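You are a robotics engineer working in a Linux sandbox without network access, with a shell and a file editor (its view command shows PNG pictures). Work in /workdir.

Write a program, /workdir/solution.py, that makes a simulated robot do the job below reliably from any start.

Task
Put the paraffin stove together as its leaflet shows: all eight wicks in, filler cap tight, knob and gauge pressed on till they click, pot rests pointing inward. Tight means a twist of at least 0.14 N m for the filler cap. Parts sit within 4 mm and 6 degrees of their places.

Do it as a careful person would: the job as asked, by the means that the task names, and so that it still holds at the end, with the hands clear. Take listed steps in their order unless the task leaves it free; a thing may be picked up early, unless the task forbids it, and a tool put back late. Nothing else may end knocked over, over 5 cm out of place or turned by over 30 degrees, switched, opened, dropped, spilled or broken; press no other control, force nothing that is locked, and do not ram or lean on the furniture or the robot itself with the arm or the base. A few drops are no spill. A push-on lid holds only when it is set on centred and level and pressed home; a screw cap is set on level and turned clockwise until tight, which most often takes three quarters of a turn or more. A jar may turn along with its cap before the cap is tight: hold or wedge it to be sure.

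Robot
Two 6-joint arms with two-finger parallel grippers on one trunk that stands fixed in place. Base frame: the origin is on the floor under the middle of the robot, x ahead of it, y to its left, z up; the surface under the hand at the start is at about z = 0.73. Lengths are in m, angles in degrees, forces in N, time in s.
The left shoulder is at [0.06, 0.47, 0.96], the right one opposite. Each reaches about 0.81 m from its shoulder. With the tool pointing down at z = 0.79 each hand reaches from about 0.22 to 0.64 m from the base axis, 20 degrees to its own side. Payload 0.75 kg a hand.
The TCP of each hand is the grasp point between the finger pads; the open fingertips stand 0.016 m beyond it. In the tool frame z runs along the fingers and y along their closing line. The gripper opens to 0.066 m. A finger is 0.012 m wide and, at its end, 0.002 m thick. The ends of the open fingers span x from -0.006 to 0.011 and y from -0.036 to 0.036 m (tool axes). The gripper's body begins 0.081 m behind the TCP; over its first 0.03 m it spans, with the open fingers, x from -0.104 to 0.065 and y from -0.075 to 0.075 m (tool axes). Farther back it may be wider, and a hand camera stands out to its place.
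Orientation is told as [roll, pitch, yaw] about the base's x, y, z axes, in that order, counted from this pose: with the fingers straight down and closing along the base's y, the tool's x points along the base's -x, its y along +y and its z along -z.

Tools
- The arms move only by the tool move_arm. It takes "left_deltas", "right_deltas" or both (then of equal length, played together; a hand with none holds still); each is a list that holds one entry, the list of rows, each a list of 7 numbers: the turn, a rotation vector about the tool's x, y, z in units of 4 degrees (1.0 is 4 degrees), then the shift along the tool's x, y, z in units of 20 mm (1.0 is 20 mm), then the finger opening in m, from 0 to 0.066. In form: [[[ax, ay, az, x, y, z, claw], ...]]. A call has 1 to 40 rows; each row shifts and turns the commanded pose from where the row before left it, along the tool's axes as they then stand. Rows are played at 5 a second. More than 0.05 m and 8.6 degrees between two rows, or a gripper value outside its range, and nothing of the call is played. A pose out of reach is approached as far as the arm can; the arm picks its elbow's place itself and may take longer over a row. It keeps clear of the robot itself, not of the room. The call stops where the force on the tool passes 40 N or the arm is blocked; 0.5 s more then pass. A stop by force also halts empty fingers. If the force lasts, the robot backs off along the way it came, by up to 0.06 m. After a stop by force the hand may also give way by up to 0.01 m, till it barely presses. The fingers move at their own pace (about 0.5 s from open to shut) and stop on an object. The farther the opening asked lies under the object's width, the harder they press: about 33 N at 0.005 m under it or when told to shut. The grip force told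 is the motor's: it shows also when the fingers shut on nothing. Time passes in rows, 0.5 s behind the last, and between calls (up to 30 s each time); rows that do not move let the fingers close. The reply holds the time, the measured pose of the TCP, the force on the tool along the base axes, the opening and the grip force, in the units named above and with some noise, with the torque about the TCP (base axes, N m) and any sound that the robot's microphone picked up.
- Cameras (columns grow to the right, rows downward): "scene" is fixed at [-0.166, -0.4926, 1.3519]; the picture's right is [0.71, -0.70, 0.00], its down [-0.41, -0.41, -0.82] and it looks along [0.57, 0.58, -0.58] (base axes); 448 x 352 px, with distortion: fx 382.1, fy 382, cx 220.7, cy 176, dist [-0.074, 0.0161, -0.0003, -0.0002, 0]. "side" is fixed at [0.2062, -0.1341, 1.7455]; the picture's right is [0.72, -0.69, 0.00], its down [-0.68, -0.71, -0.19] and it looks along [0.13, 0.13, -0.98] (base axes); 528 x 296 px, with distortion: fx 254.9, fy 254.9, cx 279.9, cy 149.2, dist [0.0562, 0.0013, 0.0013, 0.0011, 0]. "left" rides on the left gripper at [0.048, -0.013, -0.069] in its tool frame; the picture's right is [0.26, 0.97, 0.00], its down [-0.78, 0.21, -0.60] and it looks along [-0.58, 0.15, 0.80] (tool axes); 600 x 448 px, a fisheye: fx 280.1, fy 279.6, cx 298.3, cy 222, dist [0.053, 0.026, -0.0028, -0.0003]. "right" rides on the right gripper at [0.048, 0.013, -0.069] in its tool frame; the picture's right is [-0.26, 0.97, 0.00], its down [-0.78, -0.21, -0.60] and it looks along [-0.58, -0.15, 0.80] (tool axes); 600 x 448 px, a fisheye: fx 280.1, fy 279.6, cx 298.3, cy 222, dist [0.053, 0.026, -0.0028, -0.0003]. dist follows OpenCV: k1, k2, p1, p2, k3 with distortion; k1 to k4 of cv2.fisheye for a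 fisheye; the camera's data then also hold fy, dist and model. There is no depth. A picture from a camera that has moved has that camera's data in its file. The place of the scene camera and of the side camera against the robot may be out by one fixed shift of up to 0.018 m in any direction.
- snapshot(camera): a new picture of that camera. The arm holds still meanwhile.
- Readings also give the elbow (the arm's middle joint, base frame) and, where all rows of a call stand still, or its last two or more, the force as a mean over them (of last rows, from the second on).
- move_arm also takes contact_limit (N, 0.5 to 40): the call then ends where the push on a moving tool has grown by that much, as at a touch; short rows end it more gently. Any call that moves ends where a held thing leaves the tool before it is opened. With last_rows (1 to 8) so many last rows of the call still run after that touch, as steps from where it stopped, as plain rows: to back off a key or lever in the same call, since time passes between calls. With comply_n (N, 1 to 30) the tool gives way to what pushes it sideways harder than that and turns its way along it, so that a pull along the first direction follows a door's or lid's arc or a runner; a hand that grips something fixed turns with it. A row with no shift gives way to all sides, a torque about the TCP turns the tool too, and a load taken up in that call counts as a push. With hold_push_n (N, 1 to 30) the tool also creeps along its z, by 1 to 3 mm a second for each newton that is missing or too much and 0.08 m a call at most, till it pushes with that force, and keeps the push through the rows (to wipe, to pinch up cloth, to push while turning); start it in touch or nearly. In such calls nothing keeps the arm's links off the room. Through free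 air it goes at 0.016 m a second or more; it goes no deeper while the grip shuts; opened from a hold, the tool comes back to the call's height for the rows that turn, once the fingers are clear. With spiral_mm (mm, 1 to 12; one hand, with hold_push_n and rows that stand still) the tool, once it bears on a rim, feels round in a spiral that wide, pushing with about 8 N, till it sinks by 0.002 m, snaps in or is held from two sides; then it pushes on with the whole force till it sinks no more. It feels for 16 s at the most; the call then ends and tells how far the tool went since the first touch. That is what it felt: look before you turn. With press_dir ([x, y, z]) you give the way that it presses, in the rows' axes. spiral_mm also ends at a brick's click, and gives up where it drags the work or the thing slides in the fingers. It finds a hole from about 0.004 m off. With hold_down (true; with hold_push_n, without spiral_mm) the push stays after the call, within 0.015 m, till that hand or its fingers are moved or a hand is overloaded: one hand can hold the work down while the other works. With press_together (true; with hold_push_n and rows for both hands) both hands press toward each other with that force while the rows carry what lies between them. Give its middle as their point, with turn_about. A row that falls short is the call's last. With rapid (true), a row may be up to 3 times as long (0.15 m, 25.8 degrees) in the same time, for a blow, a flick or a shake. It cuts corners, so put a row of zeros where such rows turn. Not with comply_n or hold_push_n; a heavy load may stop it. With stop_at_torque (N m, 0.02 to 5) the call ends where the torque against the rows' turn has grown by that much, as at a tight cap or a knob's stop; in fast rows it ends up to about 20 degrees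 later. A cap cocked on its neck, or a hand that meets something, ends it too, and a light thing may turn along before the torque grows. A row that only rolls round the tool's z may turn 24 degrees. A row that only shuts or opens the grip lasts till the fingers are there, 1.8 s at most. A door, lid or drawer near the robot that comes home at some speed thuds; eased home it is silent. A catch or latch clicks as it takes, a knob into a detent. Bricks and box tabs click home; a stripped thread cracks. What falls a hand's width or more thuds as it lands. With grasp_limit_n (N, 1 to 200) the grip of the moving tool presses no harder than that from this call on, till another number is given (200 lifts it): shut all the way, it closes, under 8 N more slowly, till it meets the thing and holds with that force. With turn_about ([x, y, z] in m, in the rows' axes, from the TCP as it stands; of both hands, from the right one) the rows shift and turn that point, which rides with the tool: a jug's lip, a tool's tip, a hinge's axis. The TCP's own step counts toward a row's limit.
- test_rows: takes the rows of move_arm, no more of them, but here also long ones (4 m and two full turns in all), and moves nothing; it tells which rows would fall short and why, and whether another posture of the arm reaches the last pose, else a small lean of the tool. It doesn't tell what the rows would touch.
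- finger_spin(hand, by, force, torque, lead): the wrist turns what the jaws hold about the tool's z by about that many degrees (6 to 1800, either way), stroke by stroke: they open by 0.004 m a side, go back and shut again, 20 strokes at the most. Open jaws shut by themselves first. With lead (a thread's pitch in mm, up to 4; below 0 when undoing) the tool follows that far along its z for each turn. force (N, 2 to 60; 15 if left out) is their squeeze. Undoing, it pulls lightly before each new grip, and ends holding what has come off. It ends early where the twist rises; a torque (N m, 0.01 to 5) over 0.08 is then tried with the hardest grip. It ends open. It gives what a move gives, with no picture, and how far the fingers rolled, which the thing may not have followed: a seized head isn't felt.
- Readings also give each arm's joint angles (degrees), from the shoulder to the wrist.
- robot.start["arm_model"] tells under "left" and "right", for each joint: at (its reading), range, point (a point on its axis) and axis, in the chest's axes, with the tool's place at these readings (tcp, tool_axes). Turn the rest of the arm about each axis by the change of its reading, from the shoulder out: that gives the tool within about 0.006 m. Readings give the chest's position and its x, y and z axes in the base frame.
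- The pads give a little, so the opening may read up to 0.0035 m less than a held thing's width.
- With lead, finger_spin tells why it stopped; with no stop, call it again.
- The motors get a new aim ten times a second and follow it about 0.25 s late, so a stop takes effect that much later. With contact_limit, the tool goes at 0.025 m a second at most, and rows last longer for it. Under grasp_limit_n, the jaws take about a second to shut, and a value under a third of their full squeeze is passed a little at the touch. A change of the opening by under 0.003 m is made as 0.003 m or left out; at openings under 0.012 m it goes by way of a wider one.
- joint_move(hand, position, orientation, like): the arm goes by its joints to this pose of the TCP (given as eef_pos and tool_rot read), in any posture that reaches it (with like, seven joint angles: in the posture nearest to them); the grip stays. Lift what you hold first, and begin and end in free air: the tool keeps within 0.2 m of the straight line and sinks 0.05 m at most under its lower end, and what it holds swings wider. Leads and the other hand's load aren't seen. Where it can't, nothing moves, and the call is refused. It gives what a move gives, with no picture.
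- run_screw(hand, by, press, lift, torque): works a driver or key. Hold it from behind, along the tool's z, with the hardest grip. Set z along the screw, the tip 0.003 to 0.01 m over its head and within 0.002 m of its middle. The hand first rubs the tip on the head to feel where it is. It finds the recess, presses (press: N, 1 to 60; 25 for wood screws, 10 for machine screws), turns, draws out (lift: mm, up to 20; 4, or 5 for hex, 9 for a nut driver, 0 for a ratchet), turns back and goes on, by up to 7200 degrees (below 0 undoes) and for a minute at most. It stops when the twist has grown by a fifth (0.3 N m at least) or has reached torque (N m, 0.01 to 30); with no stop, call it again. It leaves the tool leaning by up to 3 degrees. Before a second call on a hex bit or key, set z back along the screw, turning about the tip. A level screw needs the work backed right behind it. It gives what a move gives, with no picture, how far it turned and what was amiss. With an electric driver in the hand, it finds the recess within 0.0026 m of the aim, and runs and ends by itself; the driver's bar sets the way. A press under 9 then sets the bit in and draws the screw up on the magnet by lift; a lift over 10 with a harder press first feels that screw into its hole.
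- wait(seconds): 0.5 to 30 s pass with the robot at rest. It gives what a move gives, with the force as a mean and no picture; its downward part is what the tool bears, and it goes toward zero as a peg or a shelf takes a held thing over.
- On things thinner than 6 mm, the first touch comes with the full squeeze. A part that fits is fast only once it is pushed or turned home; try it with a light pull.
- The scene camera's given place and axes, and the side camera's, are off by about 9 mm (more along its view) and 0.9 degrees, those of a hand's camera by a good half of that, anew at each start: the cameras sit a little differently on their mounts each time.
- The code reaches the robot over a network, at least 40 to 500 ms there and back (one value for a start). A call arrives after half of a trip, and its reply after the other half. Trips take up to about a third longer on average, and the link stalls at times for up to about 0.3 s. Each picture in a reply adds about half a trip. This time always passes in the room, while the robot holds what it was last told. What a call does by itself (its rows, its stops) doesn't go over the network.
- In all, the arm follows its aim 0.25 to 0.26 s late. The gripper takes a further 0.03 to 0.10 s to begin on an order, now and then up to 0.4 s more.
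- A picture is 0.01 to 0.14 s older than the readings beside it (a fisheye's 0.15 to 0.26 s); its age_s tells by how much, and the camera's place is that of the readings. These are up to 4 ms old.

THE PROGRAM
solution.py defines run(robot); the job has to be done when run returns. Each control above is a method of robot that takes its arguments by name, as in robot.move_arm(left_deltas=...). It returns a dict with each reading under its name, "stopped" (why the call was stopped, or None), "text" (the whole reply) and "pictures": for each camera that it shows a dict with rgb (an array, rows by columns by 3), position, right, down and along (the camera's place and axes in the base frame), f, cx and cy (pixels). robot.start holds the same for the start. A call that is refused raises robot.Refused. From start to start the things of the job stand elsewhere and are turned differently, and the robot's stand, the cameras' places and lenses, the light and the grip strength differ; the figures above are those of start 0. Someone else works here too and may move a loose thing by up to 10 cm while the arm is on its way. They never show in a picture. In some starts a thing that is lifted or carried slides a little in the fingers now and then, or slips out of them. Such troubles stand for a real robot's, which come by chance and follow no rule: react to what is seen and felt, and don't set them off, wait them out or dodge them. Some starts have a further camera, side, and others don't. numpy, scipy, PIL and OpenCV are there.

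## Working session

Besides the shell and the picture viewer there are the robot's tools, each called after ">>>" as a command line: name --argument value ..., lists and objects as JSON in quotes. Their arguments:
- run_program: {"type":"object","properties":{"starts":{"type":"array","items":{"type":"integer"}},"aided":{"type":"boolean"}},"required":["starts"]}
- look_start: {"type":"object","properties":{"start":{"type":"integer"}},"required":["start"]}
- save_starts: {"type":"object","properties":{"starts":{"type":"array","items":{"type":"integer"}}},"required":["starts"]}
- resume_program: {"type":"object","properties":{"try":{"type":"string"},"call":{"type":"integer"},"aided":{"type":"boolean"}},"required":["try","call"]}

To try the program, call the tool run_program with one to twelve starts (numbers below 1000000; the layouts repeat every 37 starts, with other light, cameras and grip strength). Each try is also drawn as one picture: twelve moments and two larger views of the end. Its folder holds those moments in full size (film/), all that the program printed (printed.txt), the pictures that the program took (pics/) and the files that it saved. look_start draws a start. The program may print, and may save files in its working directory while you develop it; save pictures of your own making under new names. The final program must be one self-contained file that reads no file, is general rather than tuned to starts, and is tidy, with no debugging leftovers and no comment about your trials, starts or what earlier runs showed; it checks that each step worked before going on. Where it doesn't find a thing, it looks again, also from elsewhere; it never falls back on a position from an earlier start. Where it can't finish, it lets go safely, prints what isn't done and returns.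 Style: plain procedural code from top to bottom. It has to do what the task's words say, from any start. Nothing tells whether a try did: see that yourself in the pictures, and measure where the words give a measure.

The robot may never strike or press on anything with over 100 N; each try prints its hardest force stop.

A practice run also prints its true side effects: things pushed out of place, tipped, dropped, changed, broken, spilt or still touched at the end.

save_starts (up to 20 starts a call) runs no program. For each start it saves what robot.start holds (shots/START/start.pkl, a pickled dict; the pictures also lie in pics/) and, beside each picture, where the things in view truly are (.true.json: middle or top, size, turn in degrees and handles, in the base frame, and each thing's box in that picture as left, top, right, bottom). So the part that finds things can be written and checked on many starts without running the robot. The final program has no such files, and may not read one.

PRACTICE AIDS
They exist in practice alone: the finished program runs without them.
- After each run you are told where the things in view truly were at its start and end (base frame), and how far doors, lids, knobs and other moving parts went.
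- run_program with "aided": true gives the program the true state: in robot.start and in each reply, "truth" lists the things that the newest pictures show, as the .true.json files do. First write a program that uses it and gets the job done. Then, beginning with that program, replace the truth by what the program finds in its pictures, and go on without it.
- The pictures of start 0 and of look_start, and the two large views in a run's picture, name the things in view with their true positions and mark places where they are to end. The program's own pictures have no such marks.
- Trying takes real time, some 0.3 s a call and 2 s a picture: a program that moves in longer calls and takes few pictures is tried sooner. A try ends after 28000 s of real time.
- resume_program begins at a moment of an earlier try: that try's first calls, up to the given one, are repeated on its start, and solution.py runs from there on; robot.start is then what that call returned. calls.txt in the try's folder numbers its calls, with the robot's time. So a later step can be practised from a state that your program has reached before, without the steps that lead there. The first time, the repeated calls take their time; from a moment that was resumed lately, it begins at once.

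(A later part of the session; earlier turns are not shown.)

>>> run_program --starts '[1018,1019,1020,1021,1022,1023,1024,1025,1026,1027]' --aided true

```text
start 1018: the program ran to its end; ended at 1862 s after 909 calls; force stops 0; side effects: none; picture: runs/062_start1018/film.png
truly, at the start (base frame, m): stove tank middle [0.56, 0.213, 0.78], turned 80.0 degrees; stove wick middle [0.295, 0.04, 0.767], turned 21.0 degrees; stove wick middle [0.329, 0.053, 0.767], turned 21.0 degrees; stove wick middle [0.308, 0.006, 0.767], turned 21.0 degrees; stove wick middle [0.342, 0.019, 0.767], turned 21.0 degrees; stove wick middle [0.321, -0.027, 0.767], turned 21.0 degrees; stove wick middle [0.355, -0.014, 0.767], turned 21.0 degrees; stove wick middle [0.334, -0.061, 0.767], turned 21.0 degrees; stove wick middle [0.367, -0.048, 0.767], turned 21.0 degrees; inner sleeve middle [0.318, 0.119, 0.767], turned 4.0 degrees; outer sleeve middle [0.404, 0.412, 0.764], turned 85.0 degrees; heat shield middle [0.576, 0.419, 0.774], turned -88.0 degrees; flame spreader middle [0.275, 0.403, 0.743], turned -164.0 degrees; pot rest middle [0.451, -0.031, 0.819], turned -76.0 degrees; pot rest middle [0.492, -0.02, 0.819], turned -76.0 degrees; pot rest middle [0.532, -0.01, 0.819], turned -76.0 degrees
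truly, at the end (base frame, m): stove tank middle [0.34, 0.202, 0.78], turned 89.0 degrees; stove wick middle [0.295, 0.04, 0.767], turned 21.0 degrees; stove wick middle [0.329, 0.053, 0.767], turned 21.0 degrees; stove wick middle [0.308, 0.006, 0.767], turned 21.0 degrees; stove wick middle [0.342, 0.019, 0.767], turned 21.0 degrees; stove wick middle [0.321, -0.027, 0.767], turned 21.0 degrees; stove wick middle [0.355, -0.014, 0.767], turned 21.0 degrees; stove wick middle [0.334, -0.061, 0.767], turned 21.0 degrees; stove wick middle [0.367, -0.048, 0.767], turned 21.0 degrees; inner sleeve middle [0.339, 0.202, 0.859], turned 18.0 degrees; outer sleeve middle [0.34, 0.203, 0.856], turned 53.0 degrees; heat shield middle [0.339, 0.203, 0.866], turned -120.0 degrees; flame spreader middle [0.102, 0.197, 0.059], turned 71.0 degrees; pot rest middle [0.451, -0.031, 0.819], turned -76.0 degrees; pot rest middle [0.492, -0.02, 0.819], turned -76.0 degrees; pot rest middle [0.532, -0.01, 0.819], turned -76.0 degrees
Trying again: dumped.
Trying again: the flame spreader is not where it was.
Trying again: the flame spreader is not where it was.
Trying again: the flame spreader is not where it was.
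Trying again: the flame spreader is not where it was.
Trying again: the flame spreader is not where it was.
Trying again: the flame spreader is not where it was.
Trying again: the flame spreader is not where it was.
Trying again: the flame spreader is not where it was.
Gave up: the flame spreader is not where it was.
Not fitted: cap, gauge, knob, flame spreader, wick, wick, wick, wick, wick, wick, wick, wick, pot rest, pot rest, pot rest, pot rest.
calls 909 clock 1862.2 cpu 259

start 1019: the program ran to its end; ended at 1525 s after 759 calls; force stops 0; side effects: none; picture: runs/062_start1019/film.png
truly, at the start (base frame, m): stove tank middle [0.541, 0.054, 0.78], turned 89.0 degrees; stove wick middle [0.37, -0.093, 0.767], turned 5.0 degrees; stove wick middle [0.406, -0.09, 0.767], turned 5.0 degrees; stove wick middle [0.373, -0.129, 0.767], turned 5.0 degrees; stove wick middle [0.409, -0.126, 0.767], turned 5.0 degrees; stove wick middle [0.376, -0.165, 0.767], turned 5.0 degrees; stove wick middle [0.412, -0.162, 0.767], turned 5.0 degrees; stove wick middle [0.379, -0.201, 0.767], turned 5.0 degrees; stove wick middle [0.415, -0.198, 0.767], turned 5.0 degrees; inner sleeve middle [0.293, 0.289, 0.767], turned 168.0 degrees; outer sleeve middle [0.408, 0.242, 0.764], turned -65.0 degrees; heat shield middle [0.547, 0.258, 0.774], turned -2.0 degrees; flame spreader middle [0.284, 0.204, 0.743], turned -76.0 degrees; pot rest middle [0.51, -0.165, 0.819], turned -97.0 degrees; pot rest middle [0.552, -0.17, 0.819], turned -97.0 degrees; pot rest middle [0.593, -0.175, 0.819], turned -97.0 degrees
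truly, at the end (base frame, m): stove tank middle [0.353, 0.067, 0.78], turned 95.0 degrees; stove wick middle [0.37, -0.093, 0.767], turned 5.0 degrees; stove wick middle [0.406, -0.09, 0.767], turned 5.0 degrees; stove wick middle [0.373, -0.129, 0.767], turned 5.0 degrees; stove wick middle [0.409, -0.126, 0.767], turned 5.0 degrees; stove wick middle [0.376, -0.165, 0.767], turned 5.0 degrees; stove wick middle [0.412, -0.162, 0.767], turned 5.0 degrees; stove wick middle [0.379, -0.201, 0.767], turned 5.0 degrees; inner sleeve middle [0.353, 0.067, 0.859], turned 161.0 degrees; outer sleeve middle [0.352, 0.068, 0.856], turned -120.0 degrees; heat shield middle [0.352, 0.068, 0.866], turned -31.0 degrees; flame spreader middle [0.354, 0.067, 0.9], turned 68.0 degrees; pot rest middle [0.51, -0.165, 0.819], turned -97.0 degrees; pot rest middle [0.552, -0.17, 0.819], turned -97.0 degrees; pot rest middle [0.593, -0.176, 0.819], turned -97.0 degrees; pot rest middle [0.635, -0.181, 0.819], turned -97.0 degrees
Trying again: dumped.
Trying again: dumped.
Trying again: no hand gets at the upturned flame spreader.
Trying again: the left arm was stopped: stopped in row 16 (left hand): the held thing left the tool; the commanded pose is now the measured one.
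Trying again: the right arm does not reach along its way.
Trying again: no hand gets at the upturned flame spreader.
Not fitted: cap, gauge, knob, wick, wick, wick, wick, wick, wick, wick, wick, pot rest, pot rest, pot rest, pot rest.
calls 759 clock 1525.0 cpu 219

start 1020: the program ran to its end; ended at 694 s after 332 calls; force stops 0; side effects: none; picture: runs/062_start1020/film.png
truly, at the start (base frame, m): stove tank middle [0.51, 0.071, 0.78], turned -92.0 degrees; stove wick middle [0.337, -0.069, 0.767], turned 0.0 degrees; stove wick middle [0.373, -0.069, 0.767], turned 0.0 degrees; stove wick middle [0.337, -0.105, 0.767], turned 0.0 degrees; stove wick middle [0.373, -0.105, 0.767], turned 0.0 degrees; stove wick middle [0.337, -0.141, 0.767], turned 0.0 degrees; stove wick middle [0.373, -0.141, 0.767], turned 0.0 degrees; stove wick middle [0.337, -0.177, 0.767], turned 0.0 degrees; stove wick middle [0.373, -0.177, 0.767], turned 0.0 degrees; inner sleeve middle [0.291, 0.327, 0.767], turned -18.0 degrees; outer sleeve middle [0.394, 0.29, 0.764], turned -1.0 degrees; heat shield middle [0.606, 0.312, 0.774], turned 101.0 degrees; flame spreader middle [0.308, 0.155, 0.743], turned -10.0 degrees; pot rest middle [0.43, -0.154, 0.819], turned -87.0 degrees; pot rest middle [0.472, -0.152, 0.819], turned -87.0 degrees; pot rest middle [0.514, -0.149, 0.819], turned -87.0 degrees
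truly, at the end (base frame, m): stove tank middle [0.368, 0.081, 0.78], turned -85.0 degrees; stove wick middle [0.337, -0.069, 0.767], turned 0.0 degrees; stove wick middle [0.373, -0.069, 0.767], turned 0.0 degrees; stove wick middle [0.337, -0.105, 0.767], turned 0.0 degrees; stove wick middle [0.373, -0.105, 0.767], turned 0.0 degrees; stove wick middle [0.337, -0.141, 0.767], turned 0.0 degrees; stove wick middle [0.373, -0.141, 0.767], turned 0.0 degrees; stove wick middle [0.337, -0.177, 0.767], turned 0.0 degrees; stove wick middle [0.373, -0.177, 0.767], turned 0.0 degrees; inner sleeve middle [0.367, 0.081, 0.859], turned -43.0 degrees; outer sleeve middle [0.368, 0.081, 0.856], turned -33.0 degrees; heat shield middle [0.367, 0.081, 0.866], turned 94.0 degrees; flame spreader middle [0.367, 0.08, 0.9], turned 125.0 degrees; pot rest middle [0.43, -0.154, 0.819], turned -87.0 degrees; pot rest middle [0.472, -0.152, 0.819], turned -87.0 degrees; pot rest middle [0.514, -0.149, 0.819], turned -87.0 degrees
Trying again: dumped.
Trying again: dumped.
Not fitted: cap, gauge, knob, wick, wick, wick, wick, wick, wick, wick, wick, pot rest, pot rest, pot rest, pot rest.
calls 332 clock 694.0 cpu 81

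start 1021: the program ran to its end; ended at 1536 s after 678 calls; force stops 1, the hardest at 40 N; side effects: sp coriander tipped; sp coriander was pushed out of place; picture: runs/062_start1021/film.png
truly, at the start (base frame, m): stove tank middle [0.567, 0.157, 0.78], turned 0.0 degrees; stove wick middle [0.399, -0.055, 0.767], turned -9.0 degrees; stove wick middle [0.435, -0.061, 0.767], turned -9.0 degrees; stove wick middle [0.393, -0.091, 0.767], turned -9.0 degrees; stove wick middle [0.429, -0.097, 0.767], turned -9.0 degrees; stove wick middle [0.387, -0.126, 0.767], turned -9.0 degrees; stove wick middle [0.423, -0.132, 0.767], turned -9.0 degrees; stove wick middle [0.382, -0.162, 0.767], turned -9.0 degrees; stove wick middle [0.417, -0.168, 0.767], turned -9.0 degrees; inner sleeve middle [0.288, 0.372, 0.767], turned -50.0 degrees; outer sleeve middle [0.431, 0.375, 0.764], turned -82.0 degrees; heat shield middle [0.564, 0.347, 0.774], turned -6.0 degrees; flame spreader middle [0.333, 0.122, 0.743], turned -110.0 degrees; pot rest middle [0.51, -0.07, 0.819], turned -104.0 degrees; pot rest middle [0.551, -0.08, 0.819], turned -104.0 degrees; pot rest middle [0.592, -0.089, 0.819], turned -104.0 degrees
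truly, at the end (base frame, m): stove tank middle [0.356, 0.113, 0.78], turned 13.0 degrees; stove wick middle [0.399, -0.055, 0.767], turned -9.0 degrees; stove wick middle [0.435, -0.061, 0.767], turned -9.0 degrees; stove wick middle [0.393, -0.091, 0.767], turned -9.0 degrees; stove wick middle [0.429, -0.097, 0.767], turned -9.0 degrees; stove wick middle [0.387, -0.126, 0.767], turned -9.0 degrees; stove wick middle [0.423, -0.132, 0.767], turned -9.0 degrees; stove wick middle [0.382, -0.162, 0.767], turned -9.0 degrees; stove wick middle [0.417, -0.168, 0.767], turned -9.0 degrees; inner sleeve middle [0.356, 0.114, 0.859], turned -69.0 degrees; outer sleeve middle [0.355, 0.113, 0.856], turned -113.0 degrees; heat shield middle [0.355, 0.114, 0.866], turned -41.0 degrees; flame spreader middle [0.356, 0.113, 0.9], turned 96.0 degrees; pot rest middle [0.51, -0.07, 0.819], turned -104.0 degrees; pot rest middle [0.551, -0.08, 0.819], turned -104.0 degrees; pot rest middle [0.592, -0.089, 0.819], turned -104.0 degrees
Trying again: dumped.
Trying again: the outer sleeve is not where it was.
Trying again: dumped.
Trying again: no hand gets at the upturned flame spreader.
Trying again: the left arm was stopped: stopped in row 28 (left hand): the force on the tool passed its limit at 40 N (the readings are from after the stop); the commanded pose is now the measured one.
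Trying again: no hand gets at the upturned flame spreader.
Trying again: the left hand does not get at the flame spreader's place.
Not fitted: cap, gauge, knob, wick, wick, wick, wick, wick, wick, wick, wick, pot rest, pot rest, pot rest, pot rest.
calls 678 clock 1536.3 cpu 218

start 1022: the program ran to its end; ended at 1732 s after 884 calls; force stops 0; side effects: none; picture: runs/062_start1022/film.png
truly, at the start (base frame, m): stove tank middle [0.561, 0.004, 0.78], turned 175.0 degrees; stove wick middle [0.344, -0.091, 0.767], turned 0.0 degrees; stove wick middle [0.38, -0.091, 0.767], turned 0.0 degrees; stove wick middle [0.344, -0.127, 0.767], turned 0.0 degrees; stove wick middle [0.38, -0.127, 0.767], turned 0.0 degrees; stove wick middle [0.344, -0.163, 0.767], turned 0.0 degrees; stove wick middle [0.38, -0.163, 0.767], turned 0.0 degrees; stove wick middle [0.344, -0.199, 0.767], turned 0.0 degrees; stove wick middle [0.38, -0.199, 0.767], turned 0.0 degrees; inner sleeve middle [0.296, 0.288, 0.767], turned 104.0 degrees; outer sleeve middle [0.429, 0.214, 0.764], turned 119.0 degrees; heat shield middle [0.586, 0.206, 0.774], turned -175.0 degrees; flame spreader middle [0.306, 0.171, 0.743], turned -9.0 degrees; pot rest middle [0.456, -0.222, 0.819], turned -72.0 degrees; pot rest middle [0.496, -0.209, 0.819], turned -72.0 degrees; pot rest middle [0.535, -0.196, 0.819], turned -72.0 degrees
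truly, at the end (base frame, m): stove tank middle [0.371, 0.047, 0.78], turned 179.0 degrees; stove wick middle [0.344, -0.091, 0.767], turned 0.0 degrees; stove wick middle [0.38, -0.091, 0.767], turned 0.0 degrees; stove wick middle [0.344, -0.127, 0.767], turned 0.0 degrees; stove wick middle [0.38, -0.127, 0.767], turned 0.0 degrees; stove wick middle [0.344, -0.163, 0.767], turned 0.0 degrees; stove wick middle [0.38, -0.163, 0.767], turned 0.0 degrees; stove wick middle [0.344, -0.199, 0.767], turned 0.0 degrees; stove wick middle [0.38, -0.199, 0.767], turned 0.0 degrees; inner sleeve middle [0.371, 0.048, 0.859], turned 78.0 degrees; outer sleeve middle [0.37, 0.048, 0.856], turned 118.0 degrees; heat shield middle [0.371, 0.048, 0.866], turned 138.0 degrees; flame spreader middle [0.371, 0.048, 0.9], turned 144.0 degrees; pot rest middle [0.456, -0.222, 0.819], turned -72.0 degrees; pot rest middle [0.496, -0.209, 0.819], turned -72.0 degrees; pot rest middle [0.535, -0.196, 0.819], turned -72.0 degrees
Trying again: dumped.
Trying again: the fingers missed the flame spreader.
Trying again: no hand gets at the upturned flame spreader.
Trying again: the fingers missed the flame spreader.
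Trying again: the left arm was stopped: stopped in row 6 (left hand): the held thing left the tool; the commanded pose is now the measured one.
Trying again: the fingers missed the flame spreader.
Trying again: the fingers missed the flame spreader.
Trying again: the fingers missed the flame spreader.
Trying again: the fingers missed the flame spreader.
Not fitted: cap, gauge, knob, wick, wick, wick, wick, wick, wick, wick, wick, pot rest, pot rest, pot rest, pot rest.
calls 884 clock 1732.3 cpu 234

start 1023: the program ran to its end; ended at 790 s after 329 calls; force stops 0; side effects: none; picture: runs/062_start1023/film.png
truly, at the start (base frame, m): stove tank middle [0.513, 0.019, 0.78], turned -88.0 degrees; stove wick middle [0.391, -0.133, 0.767], turned -5.0 degrees; stove wick middle [0.426, -0.136, 0.767], turned -5.0 degrees; stove wick middle [0.388, -0.169, 0.767], turned -5.0 degrees; stove wick middle [0.424, -0.171, 0.767], turned -5.0 degrees; stove wick middle [0.385, -0.204, 0.767], turned -5.0 degrees; stove wick middle [0.421, -0.207, 0.767], turned -5.0 degrees; stove wick middle [0.382, -0.24, 0.767], turned -5.0 degrees; stove wick middle [0.418, -0.243, 0.767], turned -5.0 degrees; inner sleeve middle [0.304, 0.284, 0.767], turned 121.0 degrees; outer sleeve middle [0.427, 0.294, 0.764], turned 26.0 degrees; heat shield middle [0.575, 0.297, 0.774], turned -92.0 degrees; flame spreader middle [0.349, 0.127, 0.743], turned 11.0 degrees; pot rest middle [0.492, -0.177, 0.819], turned -88.0 degrees; pot rest middle [0.534, -0.175, 0.819], turned -88.0 degrees; pot rest middle [0.576, -0.174, 0.819], turned -88.0 degrees
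truly, at the end (base frame, m): stove tank middle [0.376, 0.035, 0.78], turned -85.0 degrees; stove wick middle [0.391, -0.133, 0.767], turned -5.0 degrees; stove wick middle [0.426, -0.136, 0.767], turned -5.0 degrees; stove wick middle [0.388, -0.169, 0.767], turned -5.0 degrees; stove wick middle [0.424, -0.171, 0.767], turned -5.0 degrees; stove wick middle [0.385, -0.204, 0.767], turned -5.0 degrees; stove wick middle [0.421, -0.207, 0.767], turned -5.0 degrees; stove wick middle [0.382, -0.24, 0.767], turned -5.0 degrees; stove wick middle [0.418, -0.243, 0.767], turned -5.0 degrees; inner sleeve middle [0.376, 0.036, 0.859], turned 51.0 degrees; outer sleeve middle [0.377, 0.035, 0.856], turned 47.0 degrees; heat shield middle [0.376, 0.035, 0.866], turned -160.0 degrees; flame spreader middle [0.377, 0.036, 0.9], turned -49.0 degrees; pot rest middle [0.492, -0.177, 0.819], turned -88.0 degrees; pot rest middle [0.534, -0.175, 0.819], turned -88.0 degrees; pot rest middle [0.576, -0.174, 0.819], turned -88.0 degrees
Trying again: dumped.
Trying again: dumped.
Not fitted: cap, gauge, knob, wick, wick, wick, wick, wick, wick, wick, wick, pot rest, pot rest, pot rest, pot rest.
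calls 329 clock 789.5 cpu 75

start 1024: the program ran to its end; ended at 727 s after 365 calls; force stops 0; side effects: sp coriander was pushed out of place; picture: runs/062_start1024/film.png
truly, at the start (base frame, m): stove tank middle [0.544, 0.005, 0.78], turned -93.0 degrees; stove wick middle [0.275, -0.137, 0.767], turned 17.0 degrees; stove wick middle [0.309, -0.126, 0.767], turned 17.0 degrees; stove wick middle [0.285, -0.171, 0.767], turned 17.0 degrees; stove wick middle [0.32, -0.161, 0.767], turned 17.0 degrees; stove wick middle [0.296, -0.206, 0.767], turned 17.0 degrees; stove wick middle [0.33, -0.195, 0.767], turned 17.0 degrees; stove wick middle [0.306, -0.24, 0.767], turned 17.0 degrees; stove wick middle [0.341, -0.23, 0.767], turned 17.0 degrees; inner sleeve middle [0.382, 0.076, 0.767], turned -12.0 degrees; outer sleeve middle [0.408, 0.274, 0.764], turned 141.0 degrees; heat shield middle [0.59, 0.285, 0.774], turned 130.0 degrees; flame spreader middle [0.261, 0.071, 0.743], turned -5.0 degrees; pot rest middle [0.536, -0.215, 0.819], turned -90.0 degrees; pot rest middle [0.578, -0.215, 0.819], turned -90.0 degrees; pot rest middle [0.62, -0.215, 0.819], turned -90.0 degrees
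truly, at the end (base frame, m): stove tank middle [0.373, 0.037, 0.78], turned -88.0 degrees; stove wick middle [0.275, -0.137, 0.767], turned 17.0 degrees; stove wick middle [0.309, -0.126, 0.767], turned 17.0 degrees; stove wick middle [0.285, -0.171, 0.767], turned 17.0 degrees; stove wick middle [0.32, -0.161, 0.767], turned 17.0 degrees; stove wick middle [0.296, -0.206, 0.767], turned 17.0 degrees; stove wick middle [0.33, -0.195, 0.767], turned 17.0 degrees; stove wick middle [0.306, -0.24, 0.767], turned 17.0 degrees; stove wick middle [0.341, -0.23, 0.767], turned 17.0 degrees; inner sleeve middle [0.373, 0.037, 0.859], turned -40.0 degrees; outer sleeve middle [0.373, 0.038, 0.856], turned 98.0 degrees; heat shield middle [0.373, 0.038, 0.866], turned 73.0 degrees; flame spreader middle [0.372, 0.036, 0.9], turned 70.0 degrees; pot rest middle [0.536, -0.215, 0.819], turned -90.0 degrees; pot rest middle [0.578, -0.215, 0.819], turned -90.0 degrees; pot rest middle [0.62, -0.215, 0.819], turned -90.0 degrees
Trying again: dumped.
Trying again: dumped.
Not fitted: cap, gauge, knob, wick, wick, wick, wick, wick, wick, wick, wick, pot rest, pot rest, pot rest, pot rest.
calls 365 clock 727.1 cpu 88

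start 1025: the program ran to its end; ended at 1630 s after 791 calls; force stops 0; side effects: none; picture: runs/062_start1025/film.png
truly, at the start (base frame, m): stove tank middle [0.556, 0.037, 0.78], turned -92.0 degrees; stove wick middle [0.377, -0.037, 0.767], turned -26.0 degrees; stove wick middle [0.409, -0.053, 0.767], turned -26.0 degrees; stove wick middle [0.361, -0.07, 0.767], turned -26.0 degrees; stove wick middle [0.394, -0.085, 0.767], turned -26.0 degrees; stove wick middle [0.346, -0.102, 0.767], turned -26.0 degrees; stove wick middle [0.378, -0.118, 0.767], turned -26.0 degrees; stove wick middle [0.33, -0.135, 0.767], turned -26.0 degrees; stove wick middle [0.362, -0.15, 0.767], turned -26.0 degrees; inner sleeve middle [0.338, 0.198, 0.767], turned 104.0 degrees; outer sleeve middle [0.445, 0.264, 0.764], turned 178.0 degrees; heat shield middle [0.616, 0.249, 0.774], turned 104.0 degrees; flame spreader middle [0.363, 0.07, 0.743], turned 1.0 degrees; pot rest middle [0.572, -0.143, 0.819], turned -103.0 degrees; pot rest middle [0.613, -0.153, 0.819], turned -103.0 degrees; pot rest middle [0.654, -0.162, 0.819], turned -103.0 degrees
truly, at the end (base frame, m): stove tank middle [0.405, 0.115, 0.78], turned -89.0 degrees; stove wick middle [0.377, -0.037, 0.767], turned -26.0 degrees; stove wick middle [0.409, -0.053, 0.767], turned -26.0 degrees; stove wick middle [0.361, -0.07, 0.767], turned -26.0 degrees; stove wick middle [0.394, -0.085, 0.767], turned -26.0 degrees; stove wick middle [0.346, -0.102, 0.767], turned -26.0 degrees; stove wick middle [0.378, -0.118, 0.767], turned -26.0 degrees; stove wick middle [0.33, -0.135, 0.767], turned -26.0 degrees; stove wick middle [0.362, -0.15, 0.767], turned -26.0 degrees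; inner sleeve middle [0.405, 0.115, 0.859], turned 47.0 degrees; outer sleeve middle [0.404, 0.116, 0.856], turned -166.0 degrees; heat shield middle [0.405, 0.116, 0.866], turned 35.0 degrees; flame spreader middle [0.653, 0.057, 0.743], turned -76.0 degrees; pot rest middle [0.572, -0.143, 0.819], turned -103.0 degrees; pot rest middle [0.613, -0.153, 0.819], turned -103.0 degrees; pot rest middle [0.654, -0.162, 0.819], turned -103.0 degrees
Trying again: dumped.
Trying again: dumped.
Trying again: no hand can take the flame spreader to its place.
Trying again: no hand can take the flame spreader to its place.
Trying again: no hand can take the flame spreader to its place.
Trying again: no hand can take the flame spreader to its place.
Trying again: no hand can take the flame spreader to its place.
Trying again: no hand can take the flame spreader to its place.
Trying again: no hand can take the flame spreader to its place.
Gave up: no hand can take the flame spreader to its place.
Not fitted: cap, gauge, knob, flame spreader, wick, wick, wick, wick, wick, wick, wick, wick, pot rest, pot rest, pot rest, pot rest.
calls 791 clock 1630.3 cpu 284

start 1026: the program ran to its end; ended at 612 s after 315 calls; force stops 0; side effects: ps spreader on the floor; picture: runs/062_start1026/film.png
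truly, at the start (base frame, m): stove tank middle [0.583, 0.04, 0.78], turned 73.0 degrees; stove wick middle [0.364, -0.114, 0.767], turned 3.0 degrees; stove wick middle [0.4, -0.112, 0.767], turned 3.0 degrees; stove wick middle [0.366, -0.15, 0.767], turned 3.0 degrees; stove wick middle [0.402, -0.148, 0.767], turned 3.0 degrees; stove wick middle [0.368, -0.186, 0.767], turned 3.0 degrees; stove wick middle [0.404, -0.184, 0.767], turned 3.0 degrees; stove wick middle [0.37, -0.222, 0.767], turned 3.0 degrees; stove wick middle [0.406, -0.22, 0.767], turned 3.0 degrees; inner sleeve middle [0.406, 0.05, 0.767], turned 178.0 degrees; outer sleeve middle [0.431, 0.237, 0.764], turned -5.0 degrees; heat shield middle [0.62, 0.25, 0.774], turned 0.0 degrees; flame spreader middle [0.314, 0.094, 0.743], turned -83.0 degrees; pot rest middle [0.506, -0.171, 0.819], turned -112.0 degrees; pot rest middle [0.545, -0.187, 0.819], turned -112.0 degrees; pot rest middle [0.583, -0.203, 0.819], turned -112.0 degrees
truly, at the end (base frame, m): stove tank middle [0.385, 0.053, 0.78], turned 90.0 degrees; stove wick middle [0.364, -0.114, 0.767], turned 3.0 degrees; stove wick middle [0.4, -0.112, 0.767], turned 3.0 degrees; stove wick middle [0.366, -0.15, 0.767], turned 3.0 degrees; stove wick middle [0.368, -0.186, 0.767], turned 3.0 degrees; stove wick middle [0.404, -0.184, 0.767], turned 3.0 degrees; stove wick middle [0.37, -0.222, 0.767], turned 3.0 degrees; stove wick middle [0.406, -0.22, 0.767], turned 3.0 degrees; inner sleeve middle [0.385, 0.054, 0.859], turned -165.0 degrees; outer sleeve middle [0.386, 0.053, 0.856], turned -50.0 degrees; heat shield middle [0.385, 0.054, 0.866], turned -60.0 degrees; flame spreader middle [-0.893, -0.552, 0.013], turned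 -148.0 degrees; pot rest middle [0.506, -0.171, 0.819], turned -112.0 degrees; pot rest middle [0.545, -0.187, 0.819], turned -112.0 degrees; pot rest middle [0.583, -0.203, 0.819], turned -112.0 degrees; pot rest middle [0.622, -0.219, 0.819], turned -112.0 degrees
Trying again: dumped.
Trying again: dumped.
Trying again: the left arm does not reach along its way.
Trying again: the left arm does not reach along its way.
Trying again: the left arm does not reach along its way.
Trying again: the left arm does not reach along its way.
Trying again: the left arm does not reach along its way.
Trying again: the left arm does not reach along its way.
Gave up: the left arm does not reach along its way.
While clearing the hands: the left arm does not reach along its way.
While clearing the hands: the left arm does not reach along its way.
While clearing the hands: the left arm does not reach along its way.
Not fitted: cap, gauge, knob, flame spreader, wick, wick, wick, wick, wick, wick, wick, wick, pot rest, pot rest, pot rest, pot rest.
calls 315 clock 611.6 cpu 63

start 1027: the program ran to its end; ended at 760 s after 373 calls; force stops 0; side effects: none; picture: runs/062_start1027/film.png
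truly, at the start (base frame, m): stove tank middle [0.466, -0.071, 0.78], turned -90.0 degrees; stove wick middle [0.309, -0.25, 0.767], turned 9.0 degrees; stove wick middle [0.344, -0.244, 0.767], turned 9.0 degrees; stove wick middle [0.314, -0.286, 0.767], turned 9.0 degrees; stove wick middle [0.35, -0.28, 0.767], turned 9.0 degrees; stove wick middle [0.32, -0.321, 0.767], turned 9.0 degrees; stove wick middle [0.356, -0.316, 0.767], turned 9.0 degrees; stove wick middle [0.326, -0.357, 0.767], turned 9.0 degrees; stove wick middle [0.361, -0.351, 0.767], turned 9.0 degrees; inner sleeve middle [0.297, 0.178, 0.767], turned 163.0 degrees; outer sleeve middle [0.436, 0.125, 0.764], turned -98.0 degrees; heat shield middle [0.596, 0.172, 0.774], turned 49.0 degrees; flame spreader middle [0.299, 0.091, 0.743], turned 1.0 degrees; pot rest middle [0.486, -0.298, 0.819], turned -82.0 degrees; pot rest middle [0.527, -0.293, 0.819], turned -82.0 degrees; pot rest middle [0.569, -0.287, 0.819], turned -82.0 degrees
truly, at the end (base frame, m): stove tank middle [0.345, -0.03, 0.78], turned -101.0 degrees; stove wick middle [0.309, -0.25, 0.767], turned 9.0 degrees; stove wick middle [0.344, -0.244, 0.767], turned 9.0 degrees; stove wick middle [0.314, -0.286, 0.767], turned 9.0 degrees; stove wick middle [0.35, -0.28, 0.767], turned 9.0 degrees; stove wick middle [0.32, -0.321, 0.767], turned 9.0 degrees; stove wick middle [0.356, -0.316, 0.767], turned 9.0 degrees; stove wick middle [0.326, -0.357, 0.767], turned 9.0 degrees; stove wick middle [0.361, -0.351, 0.767], turned 9.0 degrees; inner sleeve middle [0.345, -0.03, 0.859], turned 123.0 degrees; outer sleeve middle [0.344, -0.03, 0.856], turned -77.0 degrees; heat shield middle [0.346, -0.03, 0.866], turned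 11.0 degrees; flame spreader middle [0.345, -0.03, 0.9], turned -102.0 degrees; pot rest middle [0.486, -0.298, 0.819], turned -82.0 degrees; pot rest middle [0.527, -0.293, 0.819], turned -82.0 degrees; pot rest middle [0.569, -0.287, 0.819], turned -82.0 degrees
Trying again: the flame spreader is not where it was.
Trying again: dumped.
Not fitted: cap, gauge, knob, wick, wick, wick, wick, wick, wick, wick, wick, pot rest, pot rest, pot rest, pot rest.
calls 373 clock 760.3 cpu 79
```

```bash
cd /workdir; for s in 1018 1019 1020 1021 1022; do echo "=== $s"; grep -E "DUMP|DONE|TROUBLE|hop flame|again: flame|  width|lifted|!!" runs/062_start$s/log.txt | grep -v "^.*again: \(inner\|outer\|heat\)" | sed 's/\[np.float64.*//' | cut -c1-170 | awk '/hop flame/{h=1} /width/{if(!h)next} /TROUBLE|again/{h=0} {print}' | head -50; done
```

```text
=== 1018
  67    !! heard: thud, thud
  67 DUMP [0.279 0.442 0.846] [ 0.474  0.71  -0.521]
  67 TROUBLE dumped 
 123 again: flame spreader None
 125 DONE [0.28  0.402 0.73 ] [-0.  0.  1.]
 316 TROUBLE the flame spreader is not where it was 
 370 again: flame spreader None
 372 DONE [0.28  0.402 0.73 ] [-0.  0.  1.]
 374 hop flame spreader left cost 5.1 [0.    0.    0.019] lean 10 from [0.28  0.402] to [0.34  0.199] goal [0.34  0.199]
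 381 TROUBLE the flame spreader is not where it was 
 435 again: flame spreader None
 437 hop flame spreader left cost 5.5 [0.    0.    0.019] lean 0 from [0.28  0.402] to [0.341 0.199] goal [0.341 0.199]
 444 TROUBLE the flame spreader is not where it was 
 514 again: flame spreader None
 516 hop flame spreader left cost 6.2 [0.   0.   0.02] lean 10 from [0.28  0.402] to [0.34 0.2 ] goal [0.34 0.2 ]
 523 TROUBLE the flame spreader is not where it was 
 593 again: flame spreader None
 595 hop flame spreader left cost 6.5 [0.    0.    0.019] lean 20 from [0.28  0.402] to [0.34  0.199] goal [0.34  0.199]
 602 TROUBLE the flame spreader is not where it was 
 672 again: flame spreader None
 674 hop flame spreader left cost 7.0 [0.    0.    0.019] lean 20 from [0.28  0.402] to [0.34  0.199] goal [0.34  0.199]
 681 TROUBLE the flame spreader is not where it was 
 735 again: flame spreader None
 737 hop flame spreader left cost 8.1 [0.    0.    0.019] lean 10 from [0.28  0.402] to [0.341 0.199] goal [0.341 0.199]
 744 TROUBLE the flame spreader is not where it was 
 814 again: flame spreader None
 816 hop flame spreader left cost 8.5 [0.    0.    0.019] lean 30 from [0.28  0.402] to [0.34 0.2 ] goal [0.34 0.2 ]
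 823 TROUBLE the flame spreader is not where it was 
 893 again: flame spreader None
 895 hop flame spreader left cost 8.5 [0.    0.    0.019] lean 0 from [0.28  0.402] to [0.34  0.199] goal [0.34  0.199]
 902 TROUBLE the flame spreader is not where it was 
=== 1019
  69 DUMP [ 0.281 -0.18   0.848] [ 0.085  0.861 -0.501]
  69 TROUBLE dumped 
 103 again: flame spreader [ 0.275 -0.218  0.75 ] [-0.038  0.012 -0.999] 
 105 DONE [ 0.274 -0.217  0.727] [ 0.038 -0.012  0.999]
 275    !! heard: thud
 275 DUMP [0.601 0.03  0.899] [-0.67  -0.432 -0.603]
 275 TROUBLE dumped 
 310 again: flame spreader [0.638 0.039 0.754] [-0.235  0.388 -0.891] 
 312 TROUBLE no hand gets at the upturned flame spreader 
 362 again: flame spreader [0.636 0.038 0.756] [-0.282  0.407 -0.869] 
 364 hop flame spreader left cost 13.2 [-0.015  0.     0.006] lean 90 from [0.636 0.038] to [0.636 0.23 ] goal [0.636 0.23 ]
 377    width 0.0108
 378    lifted, width 0.0112
 379    !! heard: thud STOP stopped in row 16 (left hand): the held thing left the tool; the commanded pose is now the measured one
 380 TROUBLE the left arm was stopped: stopped in row 16 (left hand): the held thing left the tool; the commanded pose is now the measured one 
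 430 again: flame spreader [ 0.53  -0.091  0.756] [ 0.501  0.227 -0.835] 
 432 hop flame spreader right cost 24.8 [0.    0.    0.003] lean 160 from [ 0.53  -0.091] to [ 0.55  -0.013] goal [0.528 0.124]
 444    width 0.0428
 445    lifted, width 0.0428
 488 again: flame spreader [ 0.549 -0.012  0.755] [ 0.3    0.419 -0.857] 
 490 hop flame spreader right cost 29.6 [0.    0.    0.003] lean 160 from [ 0.549 -0.012] to [0.581 0.017] goal [0.56  0.155]
 501    width 0.0428
 502    lifted, width 0.0428
 505 TROUBLE the right arm does not reach along its way 
 569 again: flame spreader [ 0.54  -0.033  0.737] [-0.505  0.175  0.845] 
 571 hop flame spreader left cost 19.7 [0.    0.    0.003] lean 160 from [ 0.528 -0.029] to [0.509 0.148] goal [0.629 0.125]
 583    width 0.0425
 584    lifted, width 0.0425
 622 again: flame spreader [0.511 0.148 0.756] [ 0.296  0.393 -0.871] 
 624 TROUBLE no hand gets at the upturned flame spreader 
 658 again: flame spreader [0.511 0.148 0.756] [ 0.304  0.4   -0.865] 
 660 hop flame spreader left cost 13.5 [-0.015  0.     0.006] lean 90 from [0.511 0.148] to [0.599 0.145] goal [0.599 0.145]
 673    width 0.0112
 674    lifted, width 0.0112
 712 again: flame spreader [0.599 0.145 0.728] [-0.011 -0.003  1.   ] 
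 714 DONE [0.599 0.145 0.728] [-0.011 -0.003  1.   ]
 716 hop flame spreader left cost 5.6 [0.    0.    0.019] lean 20 from [0.599 0.145] to [0.349 0.068] goal [0.349 0.068]
 729    width 0.0122
 730    lifted, width 0.0122
=== 1020
  67    !! heard: thud
  67 DUMP [0.358 0.169 0.855] [-0.264 -0.798 -0.541]
  67 TROUBLE dumped 
 101 again: flame spreader [0.343 0.182 0.729] [-0.007 -0.014  1.   ] 
 103 DONE [0.343 0.182 0.729] [-0.007 -0.014  1.   ]
 105 hop flame spreader left cost 4.4 [0.    0.    0.019] lean 0 from [0.343 0.182] to [0.338 0.429] goal [0.338 0.429]
 117    width 0.0125
 118    lifted, width 0.0125
 134    width 0.0310
 135    lifted, width 0.0310
 178    width 0.0496
 179    lifted, width 0.0496
 202    width 0.0018
 203    lifted, width 0.0018
 227    width 0.0021
 228    lifted, width 0.0021
 251    width 0.0125
 252    lifted, width 0.0125
 255    !! heard: thud
 255 DUMP [0.548 0.129 0.845] [ 0.188  0.843 -0.505]
 255 TROUBLE dumped 
 289 again: flame spreader [0.532 0.076 0.75 ] [ 0.032  0.001 -0.999] 
 291 DONE [0.532 0.076 0.727] [-0.032 -0.001  0.999]
 293 hop flame spreader left cost 6.1 [0.    0.    0.019] lean 20 from [0.532 0.076] to [0.372 0.085] goal [0.372 0.085]
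 305    width 0.0122
 306    lifted, width 0.0122
=== 1021
  68 DUMP [0.288 0.23  0.844] [ 0.032 -0.863 -0.504]
  68 TROUBLE dumped 
 102 again: flame spreader [0.29  0.257 0.752] [ 0.009  0.031 -0.999] 
 104 DONE [0.29  0.257 0.729] [-0.009 -0.031  0.999]
 207 TROUBLE the outer sleeve is not where it was 
 241 again: flame spreader [0.29  0.257 0.729] [ 0.002 -0.009  1.   ] 
 311 DUMP [0.478 0.51  0.846] [-0.064 -0.859 -0.509]
 311 TROUBLE dumped 
 367 again: flame spreader [0.533 0.611 0.757] [-0.454 -0.119 -0.883] 
 369 TROUBLE no hand gets at the upturned flame spreader 
 415 again: flame spreader [0.534 0.61  0.758] [-0.485 -0.012 -0.875] 
 417 hop flame spreader left cost 11.9 [-0.015  0.     0.006] lean 90 from [0.534 0.61 ] to [0.527 0.61 ] goal [0.527 0.61 ]
 425    !!  STOP stopped in row 28 (left hand): the force on the tool passed its limit at 40 N (the readings are from after the stop); the commanded pose is now the measu
 426 TROUBLE the left arm was stopped: stopped in row 28 (left hand): the force on the tool passed its limit at 40 N (the readings are from after the stop); the commanded
 474 again: flame spreader [0.534 0.611 0.758] [-0.446 -0.05  -0.894] 
 476 TROUBLE no hand gets at the upturned flame spreader 
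 524 again: flame spreader [0.533 0.611 0.757] [-0.518 -0.097 -0.85 ] 
 526 hop flame spreader left cost 11.3 [-0.015  0.     0.006] lean 90 from [0.533 0.611] to [0.596 0.485] goal [0.596 0.485]
 538    width 0.0109
 539    lifted, width 0.0109
 539 TROUBLE the left hand does not get at the flame spreader's place 
 583 again: flame spreader [0.664 0.532 0.756] [-0.382 -0.329 -0.863] 
 585 hop flame spreader left cost 17.5 [-0.015  0.     0.006] lean 90 from [0.664 0.532] to [0.636 0.385] goal [0.636 0.385]
 597    width 0.0109
 598    lifted, width 0.0109
 635 again: flame spreader [0.638 0.384 0.729] [-0.016 -0.006  1.   ] 
 637 DONE [0.638 0.384 0.729] [-0.016 -0.006  1.   ]
 639 hop flame spreader left cost 4.8 [0.   0.   0.02] lean 10 from [0.638 0.384] to [0.35  0.115] goal [0.35  0.115]
 651    width 0.0125
 652    lifted, width 0.0125
=== 1022
  67    !! heard: thud
  67 DUMP [0.299 0.207 0.86 ] [-0.145 -0.825 -0.547]
  67 TROUBLE dumped 
 101 again: flame spreader [0.293 0.201 0.756] [-0.054  0.012 -0.998] 
 103 DONE [0.291 0.201 0.733] [ 0.054 -0.012  0.998]
 280 TROUBLE the fingers missed the flame spreader 
 314 again: flame spreader [0.295 0.192 0.758] [-0.114 -0.45  -0.886] 
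 316 TROUBLE no hand gets at the upturned flame spreader 
 364 again: flame spreader [0.295 0.192 0.757] [-0.129 -0.521 -0.844] 
 366 hop flame spreader left cost 15.1 [0.    0.    0.003] lean 180 from [0.295 0.192] to [0.478 0.265] goal [0.333 0.364]
 379    width 0.0000
 379 TROUBLE the fingers missed the flame spreader 
 429 again: flame spreader [0.283 0.189 0.758] [-0.21  -0.447 -0.869] 
 431 hop flame spreader left cost 16.4 [0.    0.    0.003] lean 180 from [0.283 0.189] to [0.367 0.296] goal [0.426 0.364]
 444    width 0.0428
 445    !!  STOP stopped in row 6 (left hand): the held thing left the tool; the commanded pose is now the measured one
 446 TROUBLE the left arm was stopped: stopped in row 6 (left hand): the held thing left the tool; the commanded pose is now the measured one 
 496 again: flame spreader [0.279 0.179 0.757] [ 0.009  0.032 -0.999] 
 498 DONE [0.279 0.18  0.734] [-0.009 -0.032  0.999]
 500 hop flame spreader left cost 5.1 [0.   0.   0.02] lean 10 from [0.279 0.18 ] to [0.367 0.057] goal [0.367 0.057]
 512    width 0.0000
 512 TROUBLE the fingers missed the flame spreader 
 546 again: flame spreader [0.284 0.174 0.757] [-0.018  0.025 -1.   ] 
 548 hop flame spreader left cost 6.1 [0.    0.    0.019] lean 0 from [0.284 0.175] to [0.368 0.055] goal [0.368 0.055]
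 560    width 0.0000
 560 TROUBLE the fingers missed the flame spreader 
 610 again: flame spreader [0.277 0.173 0.757] [ 0.014  0.004 -1.   ] 
 612 hop flame spreader left cost 7.0 [0.    0.    0.019] lean 10 from [0.278 0.173] to [0.368 0.055] goal [0.368 0.055]
 624    width 0.0000
 624 TROUBLE the fingers missed the flame spreader 
 674 again: flame spreader [0.273 0.166 0.757] [-0.028  0.04  -0.999] 
 676 hop flame spreader left cost 8.6 [0.    0.    0.019] lean 20 from [0.272 0.167] to [0.37  0.053] goal [0.37  0.053]
 688    width 0.0000
 688 TROUBLE the fingers missed the flame spreader 
 738 again: flame spreader [0.274 0.171 0.756] [-0.161 -0.473 -0.866] 
 740 hop flame spreader left cost 28.3 [0.    0.    0.003] lean 180 from [0.274 0.171] to [0.48  0.265] goal [0.298 0.353]
 752    width 0.0428
 753    lifted, width 0.0428
 792 again: flame spreader [0.481 0.261 0.756] [-0.057  0.533 -0.844] 
 794 hop flame spreader left cost 16.9 [-0.015  0.     0.006] lean 90 from [0.481 0.261] to [0.575 0.315] goal [0.575 0.315]
 806    width 0.0110
 807    lifted, width 0.0110
 845 again: flame spreader [0.581 0.313 0.752] [ 0.012  0.013 -1.   ] 
 847 hop flame spreader left cost 7.0 [0.    0.    0.019] lean 0 from [0.581 0.314] to [0.372 0.049] goal [0.372 0.049]
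 859    width 0.0123
 860    lifted, width 0.0123
```

```bash
cd /workdir; for s in 1023 1024 1025 1026 1027; do echo "=== $s"; grep -E "DUMP|DONE|TROUBLE|hop flame|again: flame|  width|lifted|!!" runs/062_start$s/log.txt | grep -v "^.*again: \(inner\|outer\|heat\)" | sed 's/\[np.float64.*//' | cut -c1-170 | awk '/hop flame/{h=1} /width/{if(!h)next} /TROUBLE|again/{h=0} {print}' | head -32; done
```

```text
=== 1023
  68 DUMP [0.392 0.171 0.859] [-0.309 -0.806 -0.505]
  68 TROUBLE dumped 
 102 again: flame spreader [0.402 0.204 0.728] [-0.011 -0.011  1.   ] 
 104 DONE [0.402 0.204 0.728] [-0.011 -0.011  1.   ]
 254 DUMP [0.482 0.251 0.823] [-0.319  0.8   -0.508]
 254 TROUBLE dumped 
 288 again: flame spreader [0.497 0.214 0.751] [ 0.003 -0.008 -1.   ] 
 290 DONE [0.497 0.214 0.728] [-0.003  0.008  1.   ]
 292 hop flame spreader left cost 4.3 [0.    0.    0.019] lean 0 from [0.497 0.214] to [0.38  0.035] goal [0.38  0.035]
 304    width 0.0123
 305    lifted, width 0.0123
=== 1024
  68    !! heard: thud
  68 DUMP [0.257 0.23  0.851] [ 0.206 -0.832 -0.514]
  68 TROUBLE dumped 
 102 again: flame spreader [0.25  0.268 0.751] [ 0.063  0.059 -0.996] 
 104 DONE [0.251 0.27  0.728] [-0.063 -0.059  0.996]
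 290    !! heard: thud
 290 DUMP [0.457 0.37  0.848] [-0.443 -0.733 -0.516]
 290 TROUBLE dumped 
 324 again: flame spreader [0.472 0.407 0.752] [ 0.009  0.02  -1.   ] 
 326 DONE [0.472 0.408 0.729] [-0.009 -0.02   1.   ]
 328 hop flame spreader left cost 4.2 [0.    0.    0.019] lean 0 from [0.472 0.408] to [0.368 0.035] goal [0.368 0.035]
 340    width 0.0123
 341    lifted, width 0.0123
=== 1025
  67    !! heard: thud
  67 DUMP [0.388 0.101 0.86 ] [-0.559 -0.612 -0.559]
  67 TROUBLE dumped 
 101 again: flame spreader [0.5   0.191 0.757] [-0.505  0.076 -0.86 ] 
 103 hop flame spreader left cost 18.4 [0.    0.    0.003] lean 160 from [0.5   0.191] to [0.371 0.123] goal [0.359 0.286]
 115    width 0.0428
 116    lifted, width 0.0428
 155 again: flame spreader [0.371 0.122 0.755] [-0.433 -0.326 -0.84 ] 
 157 hop flame spreader left cost 11.8 [-0.015  0.     0.006] lean 90 from [0.371 0.122] to [0.414 0.168] goal [0.414 0.168]
 169    width 0.0112
 170    lifted, width 0.0112
 209 again: flame spreader [0.413 0.172 0.728] [-0.004 -0.006  1.   ] 
 211 DONE [0.413 0.172 0.728] [-0.004 -0.006  1.   ]
 247 hop flame spreader left cost 4.1 [0.    0.    0.019] lean 0 from [0.413 0.172] to [0.428 0.421] goal [0.428 0.421]
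 258    width 0.0124
 259    lifted, width 0.0124
 276    width 0.0495
 277    lifted, width 0.0495
 336    width 0.0499
 337    lifted, width 0.0499
 361    width 0.0020
 362    lifted, width 0.0020
 388    width 0.0022
 389    lifted, width 0.0022
 410    width 0.0122
 411    lifted, width 0.0122
 414 DUMP [0.618 0.181 0.848] [-0.282  0.811 -0.513]
 414 TROUBLE dumped 
 448 again: flame spreader [0.659 0.064 0.751] [ 0.019 -0.009 -1.   ] 
 450 DONE [0.66  0.064 0.728] [-0.019  0.009  1.   ]
 454 TROUBLE no hand can take the flame spreader to its place 
 488 again: flame spreader [0.659 0.064 0.751] [ 0.014  0.002 -1.   ] 
=== 1026
  68    !! heard: thud
  68 DUMP [0.319 0.193 0.849] [ 0.057 -0.861 -0.506]
  68 TROUBLE dumped 
 102 again: flame spreader [0.306 0.252 0.753] [-0.009  0.022 -1.   ] 
 104 DONE [0.306 0.252 0.73 ] [ 0.009 -0.022  1.   ]
 292    !! heard: thud, thud, thud
 292 DUMP [0.319 0.233 0.847] [ 0.82   0.265 -0.506]
 292 TROUBLE dumped 
 294 TROUBLE the left arm does not reach along its way 
 296 TROUBLE the left arm does not reach along its way 
 298 TROUBLE the left arm does not reach along its way 
 300 TROUBLE the left arm does not reach along its way 
 302 TROUBLE the left arm does not reach along its way 
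 304 TROUBLE the left arm does not reach along its way 
 306 TROUBLE the left arm does not reach along its way 
=== 1027
  61 TROUBLE the flame spreader is not where it was 
  95 again: flame spreader [0.338 0.032 0.727] [-0.015  0.007  1.   ] 
  97 DONE [0.338 0.032 0.727] [-0.015  0.007  1.   ]
 118 hop flame spreader left cost 4.0 [0.    0.    0.019] lean 0 from [0.338 0.032] to [0.337 0.278] goal [0.337 0.278]
 129    width 0.0123
 130    lifted, width 0.0123
 146    width 0.0312
 147    lifted, width 0.0312
 163    width 0.0273
 164    lifted, width 0.0273
 181    width 0.0255
 182    lifted, width 0.0255
 226    width 0.0498
 227    lifted, width 0.0498
 250    width 0.0015
 251    lifted, width 0.0015
 272    width 0.0021
 273    lifted, width 0.0021
 295    width 0.0123
 296    lifted, width 0.0123
 298    !! heard: thud
 298 DUMP [0.367 0.258 0.851] [-0.445 -0.718 -0.536]
 298 TROUBLE dumped 
 332 again: flame spreader [0.393 0.293 0.729] [-0.003 -0.012  1.   ] 
 334 DONE [0.393 0.293 0.729] [-0.003 -0.012  1.   ]
 336 hop flame spreader left cost 5.0 [0.   0.   0.02] lean 10 from [0.393 0.293] to [ 0.343 -0.032] goal [ 0.343 -0.032]
 348    width 0.0123
 349    lifted, width 0.0123
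```

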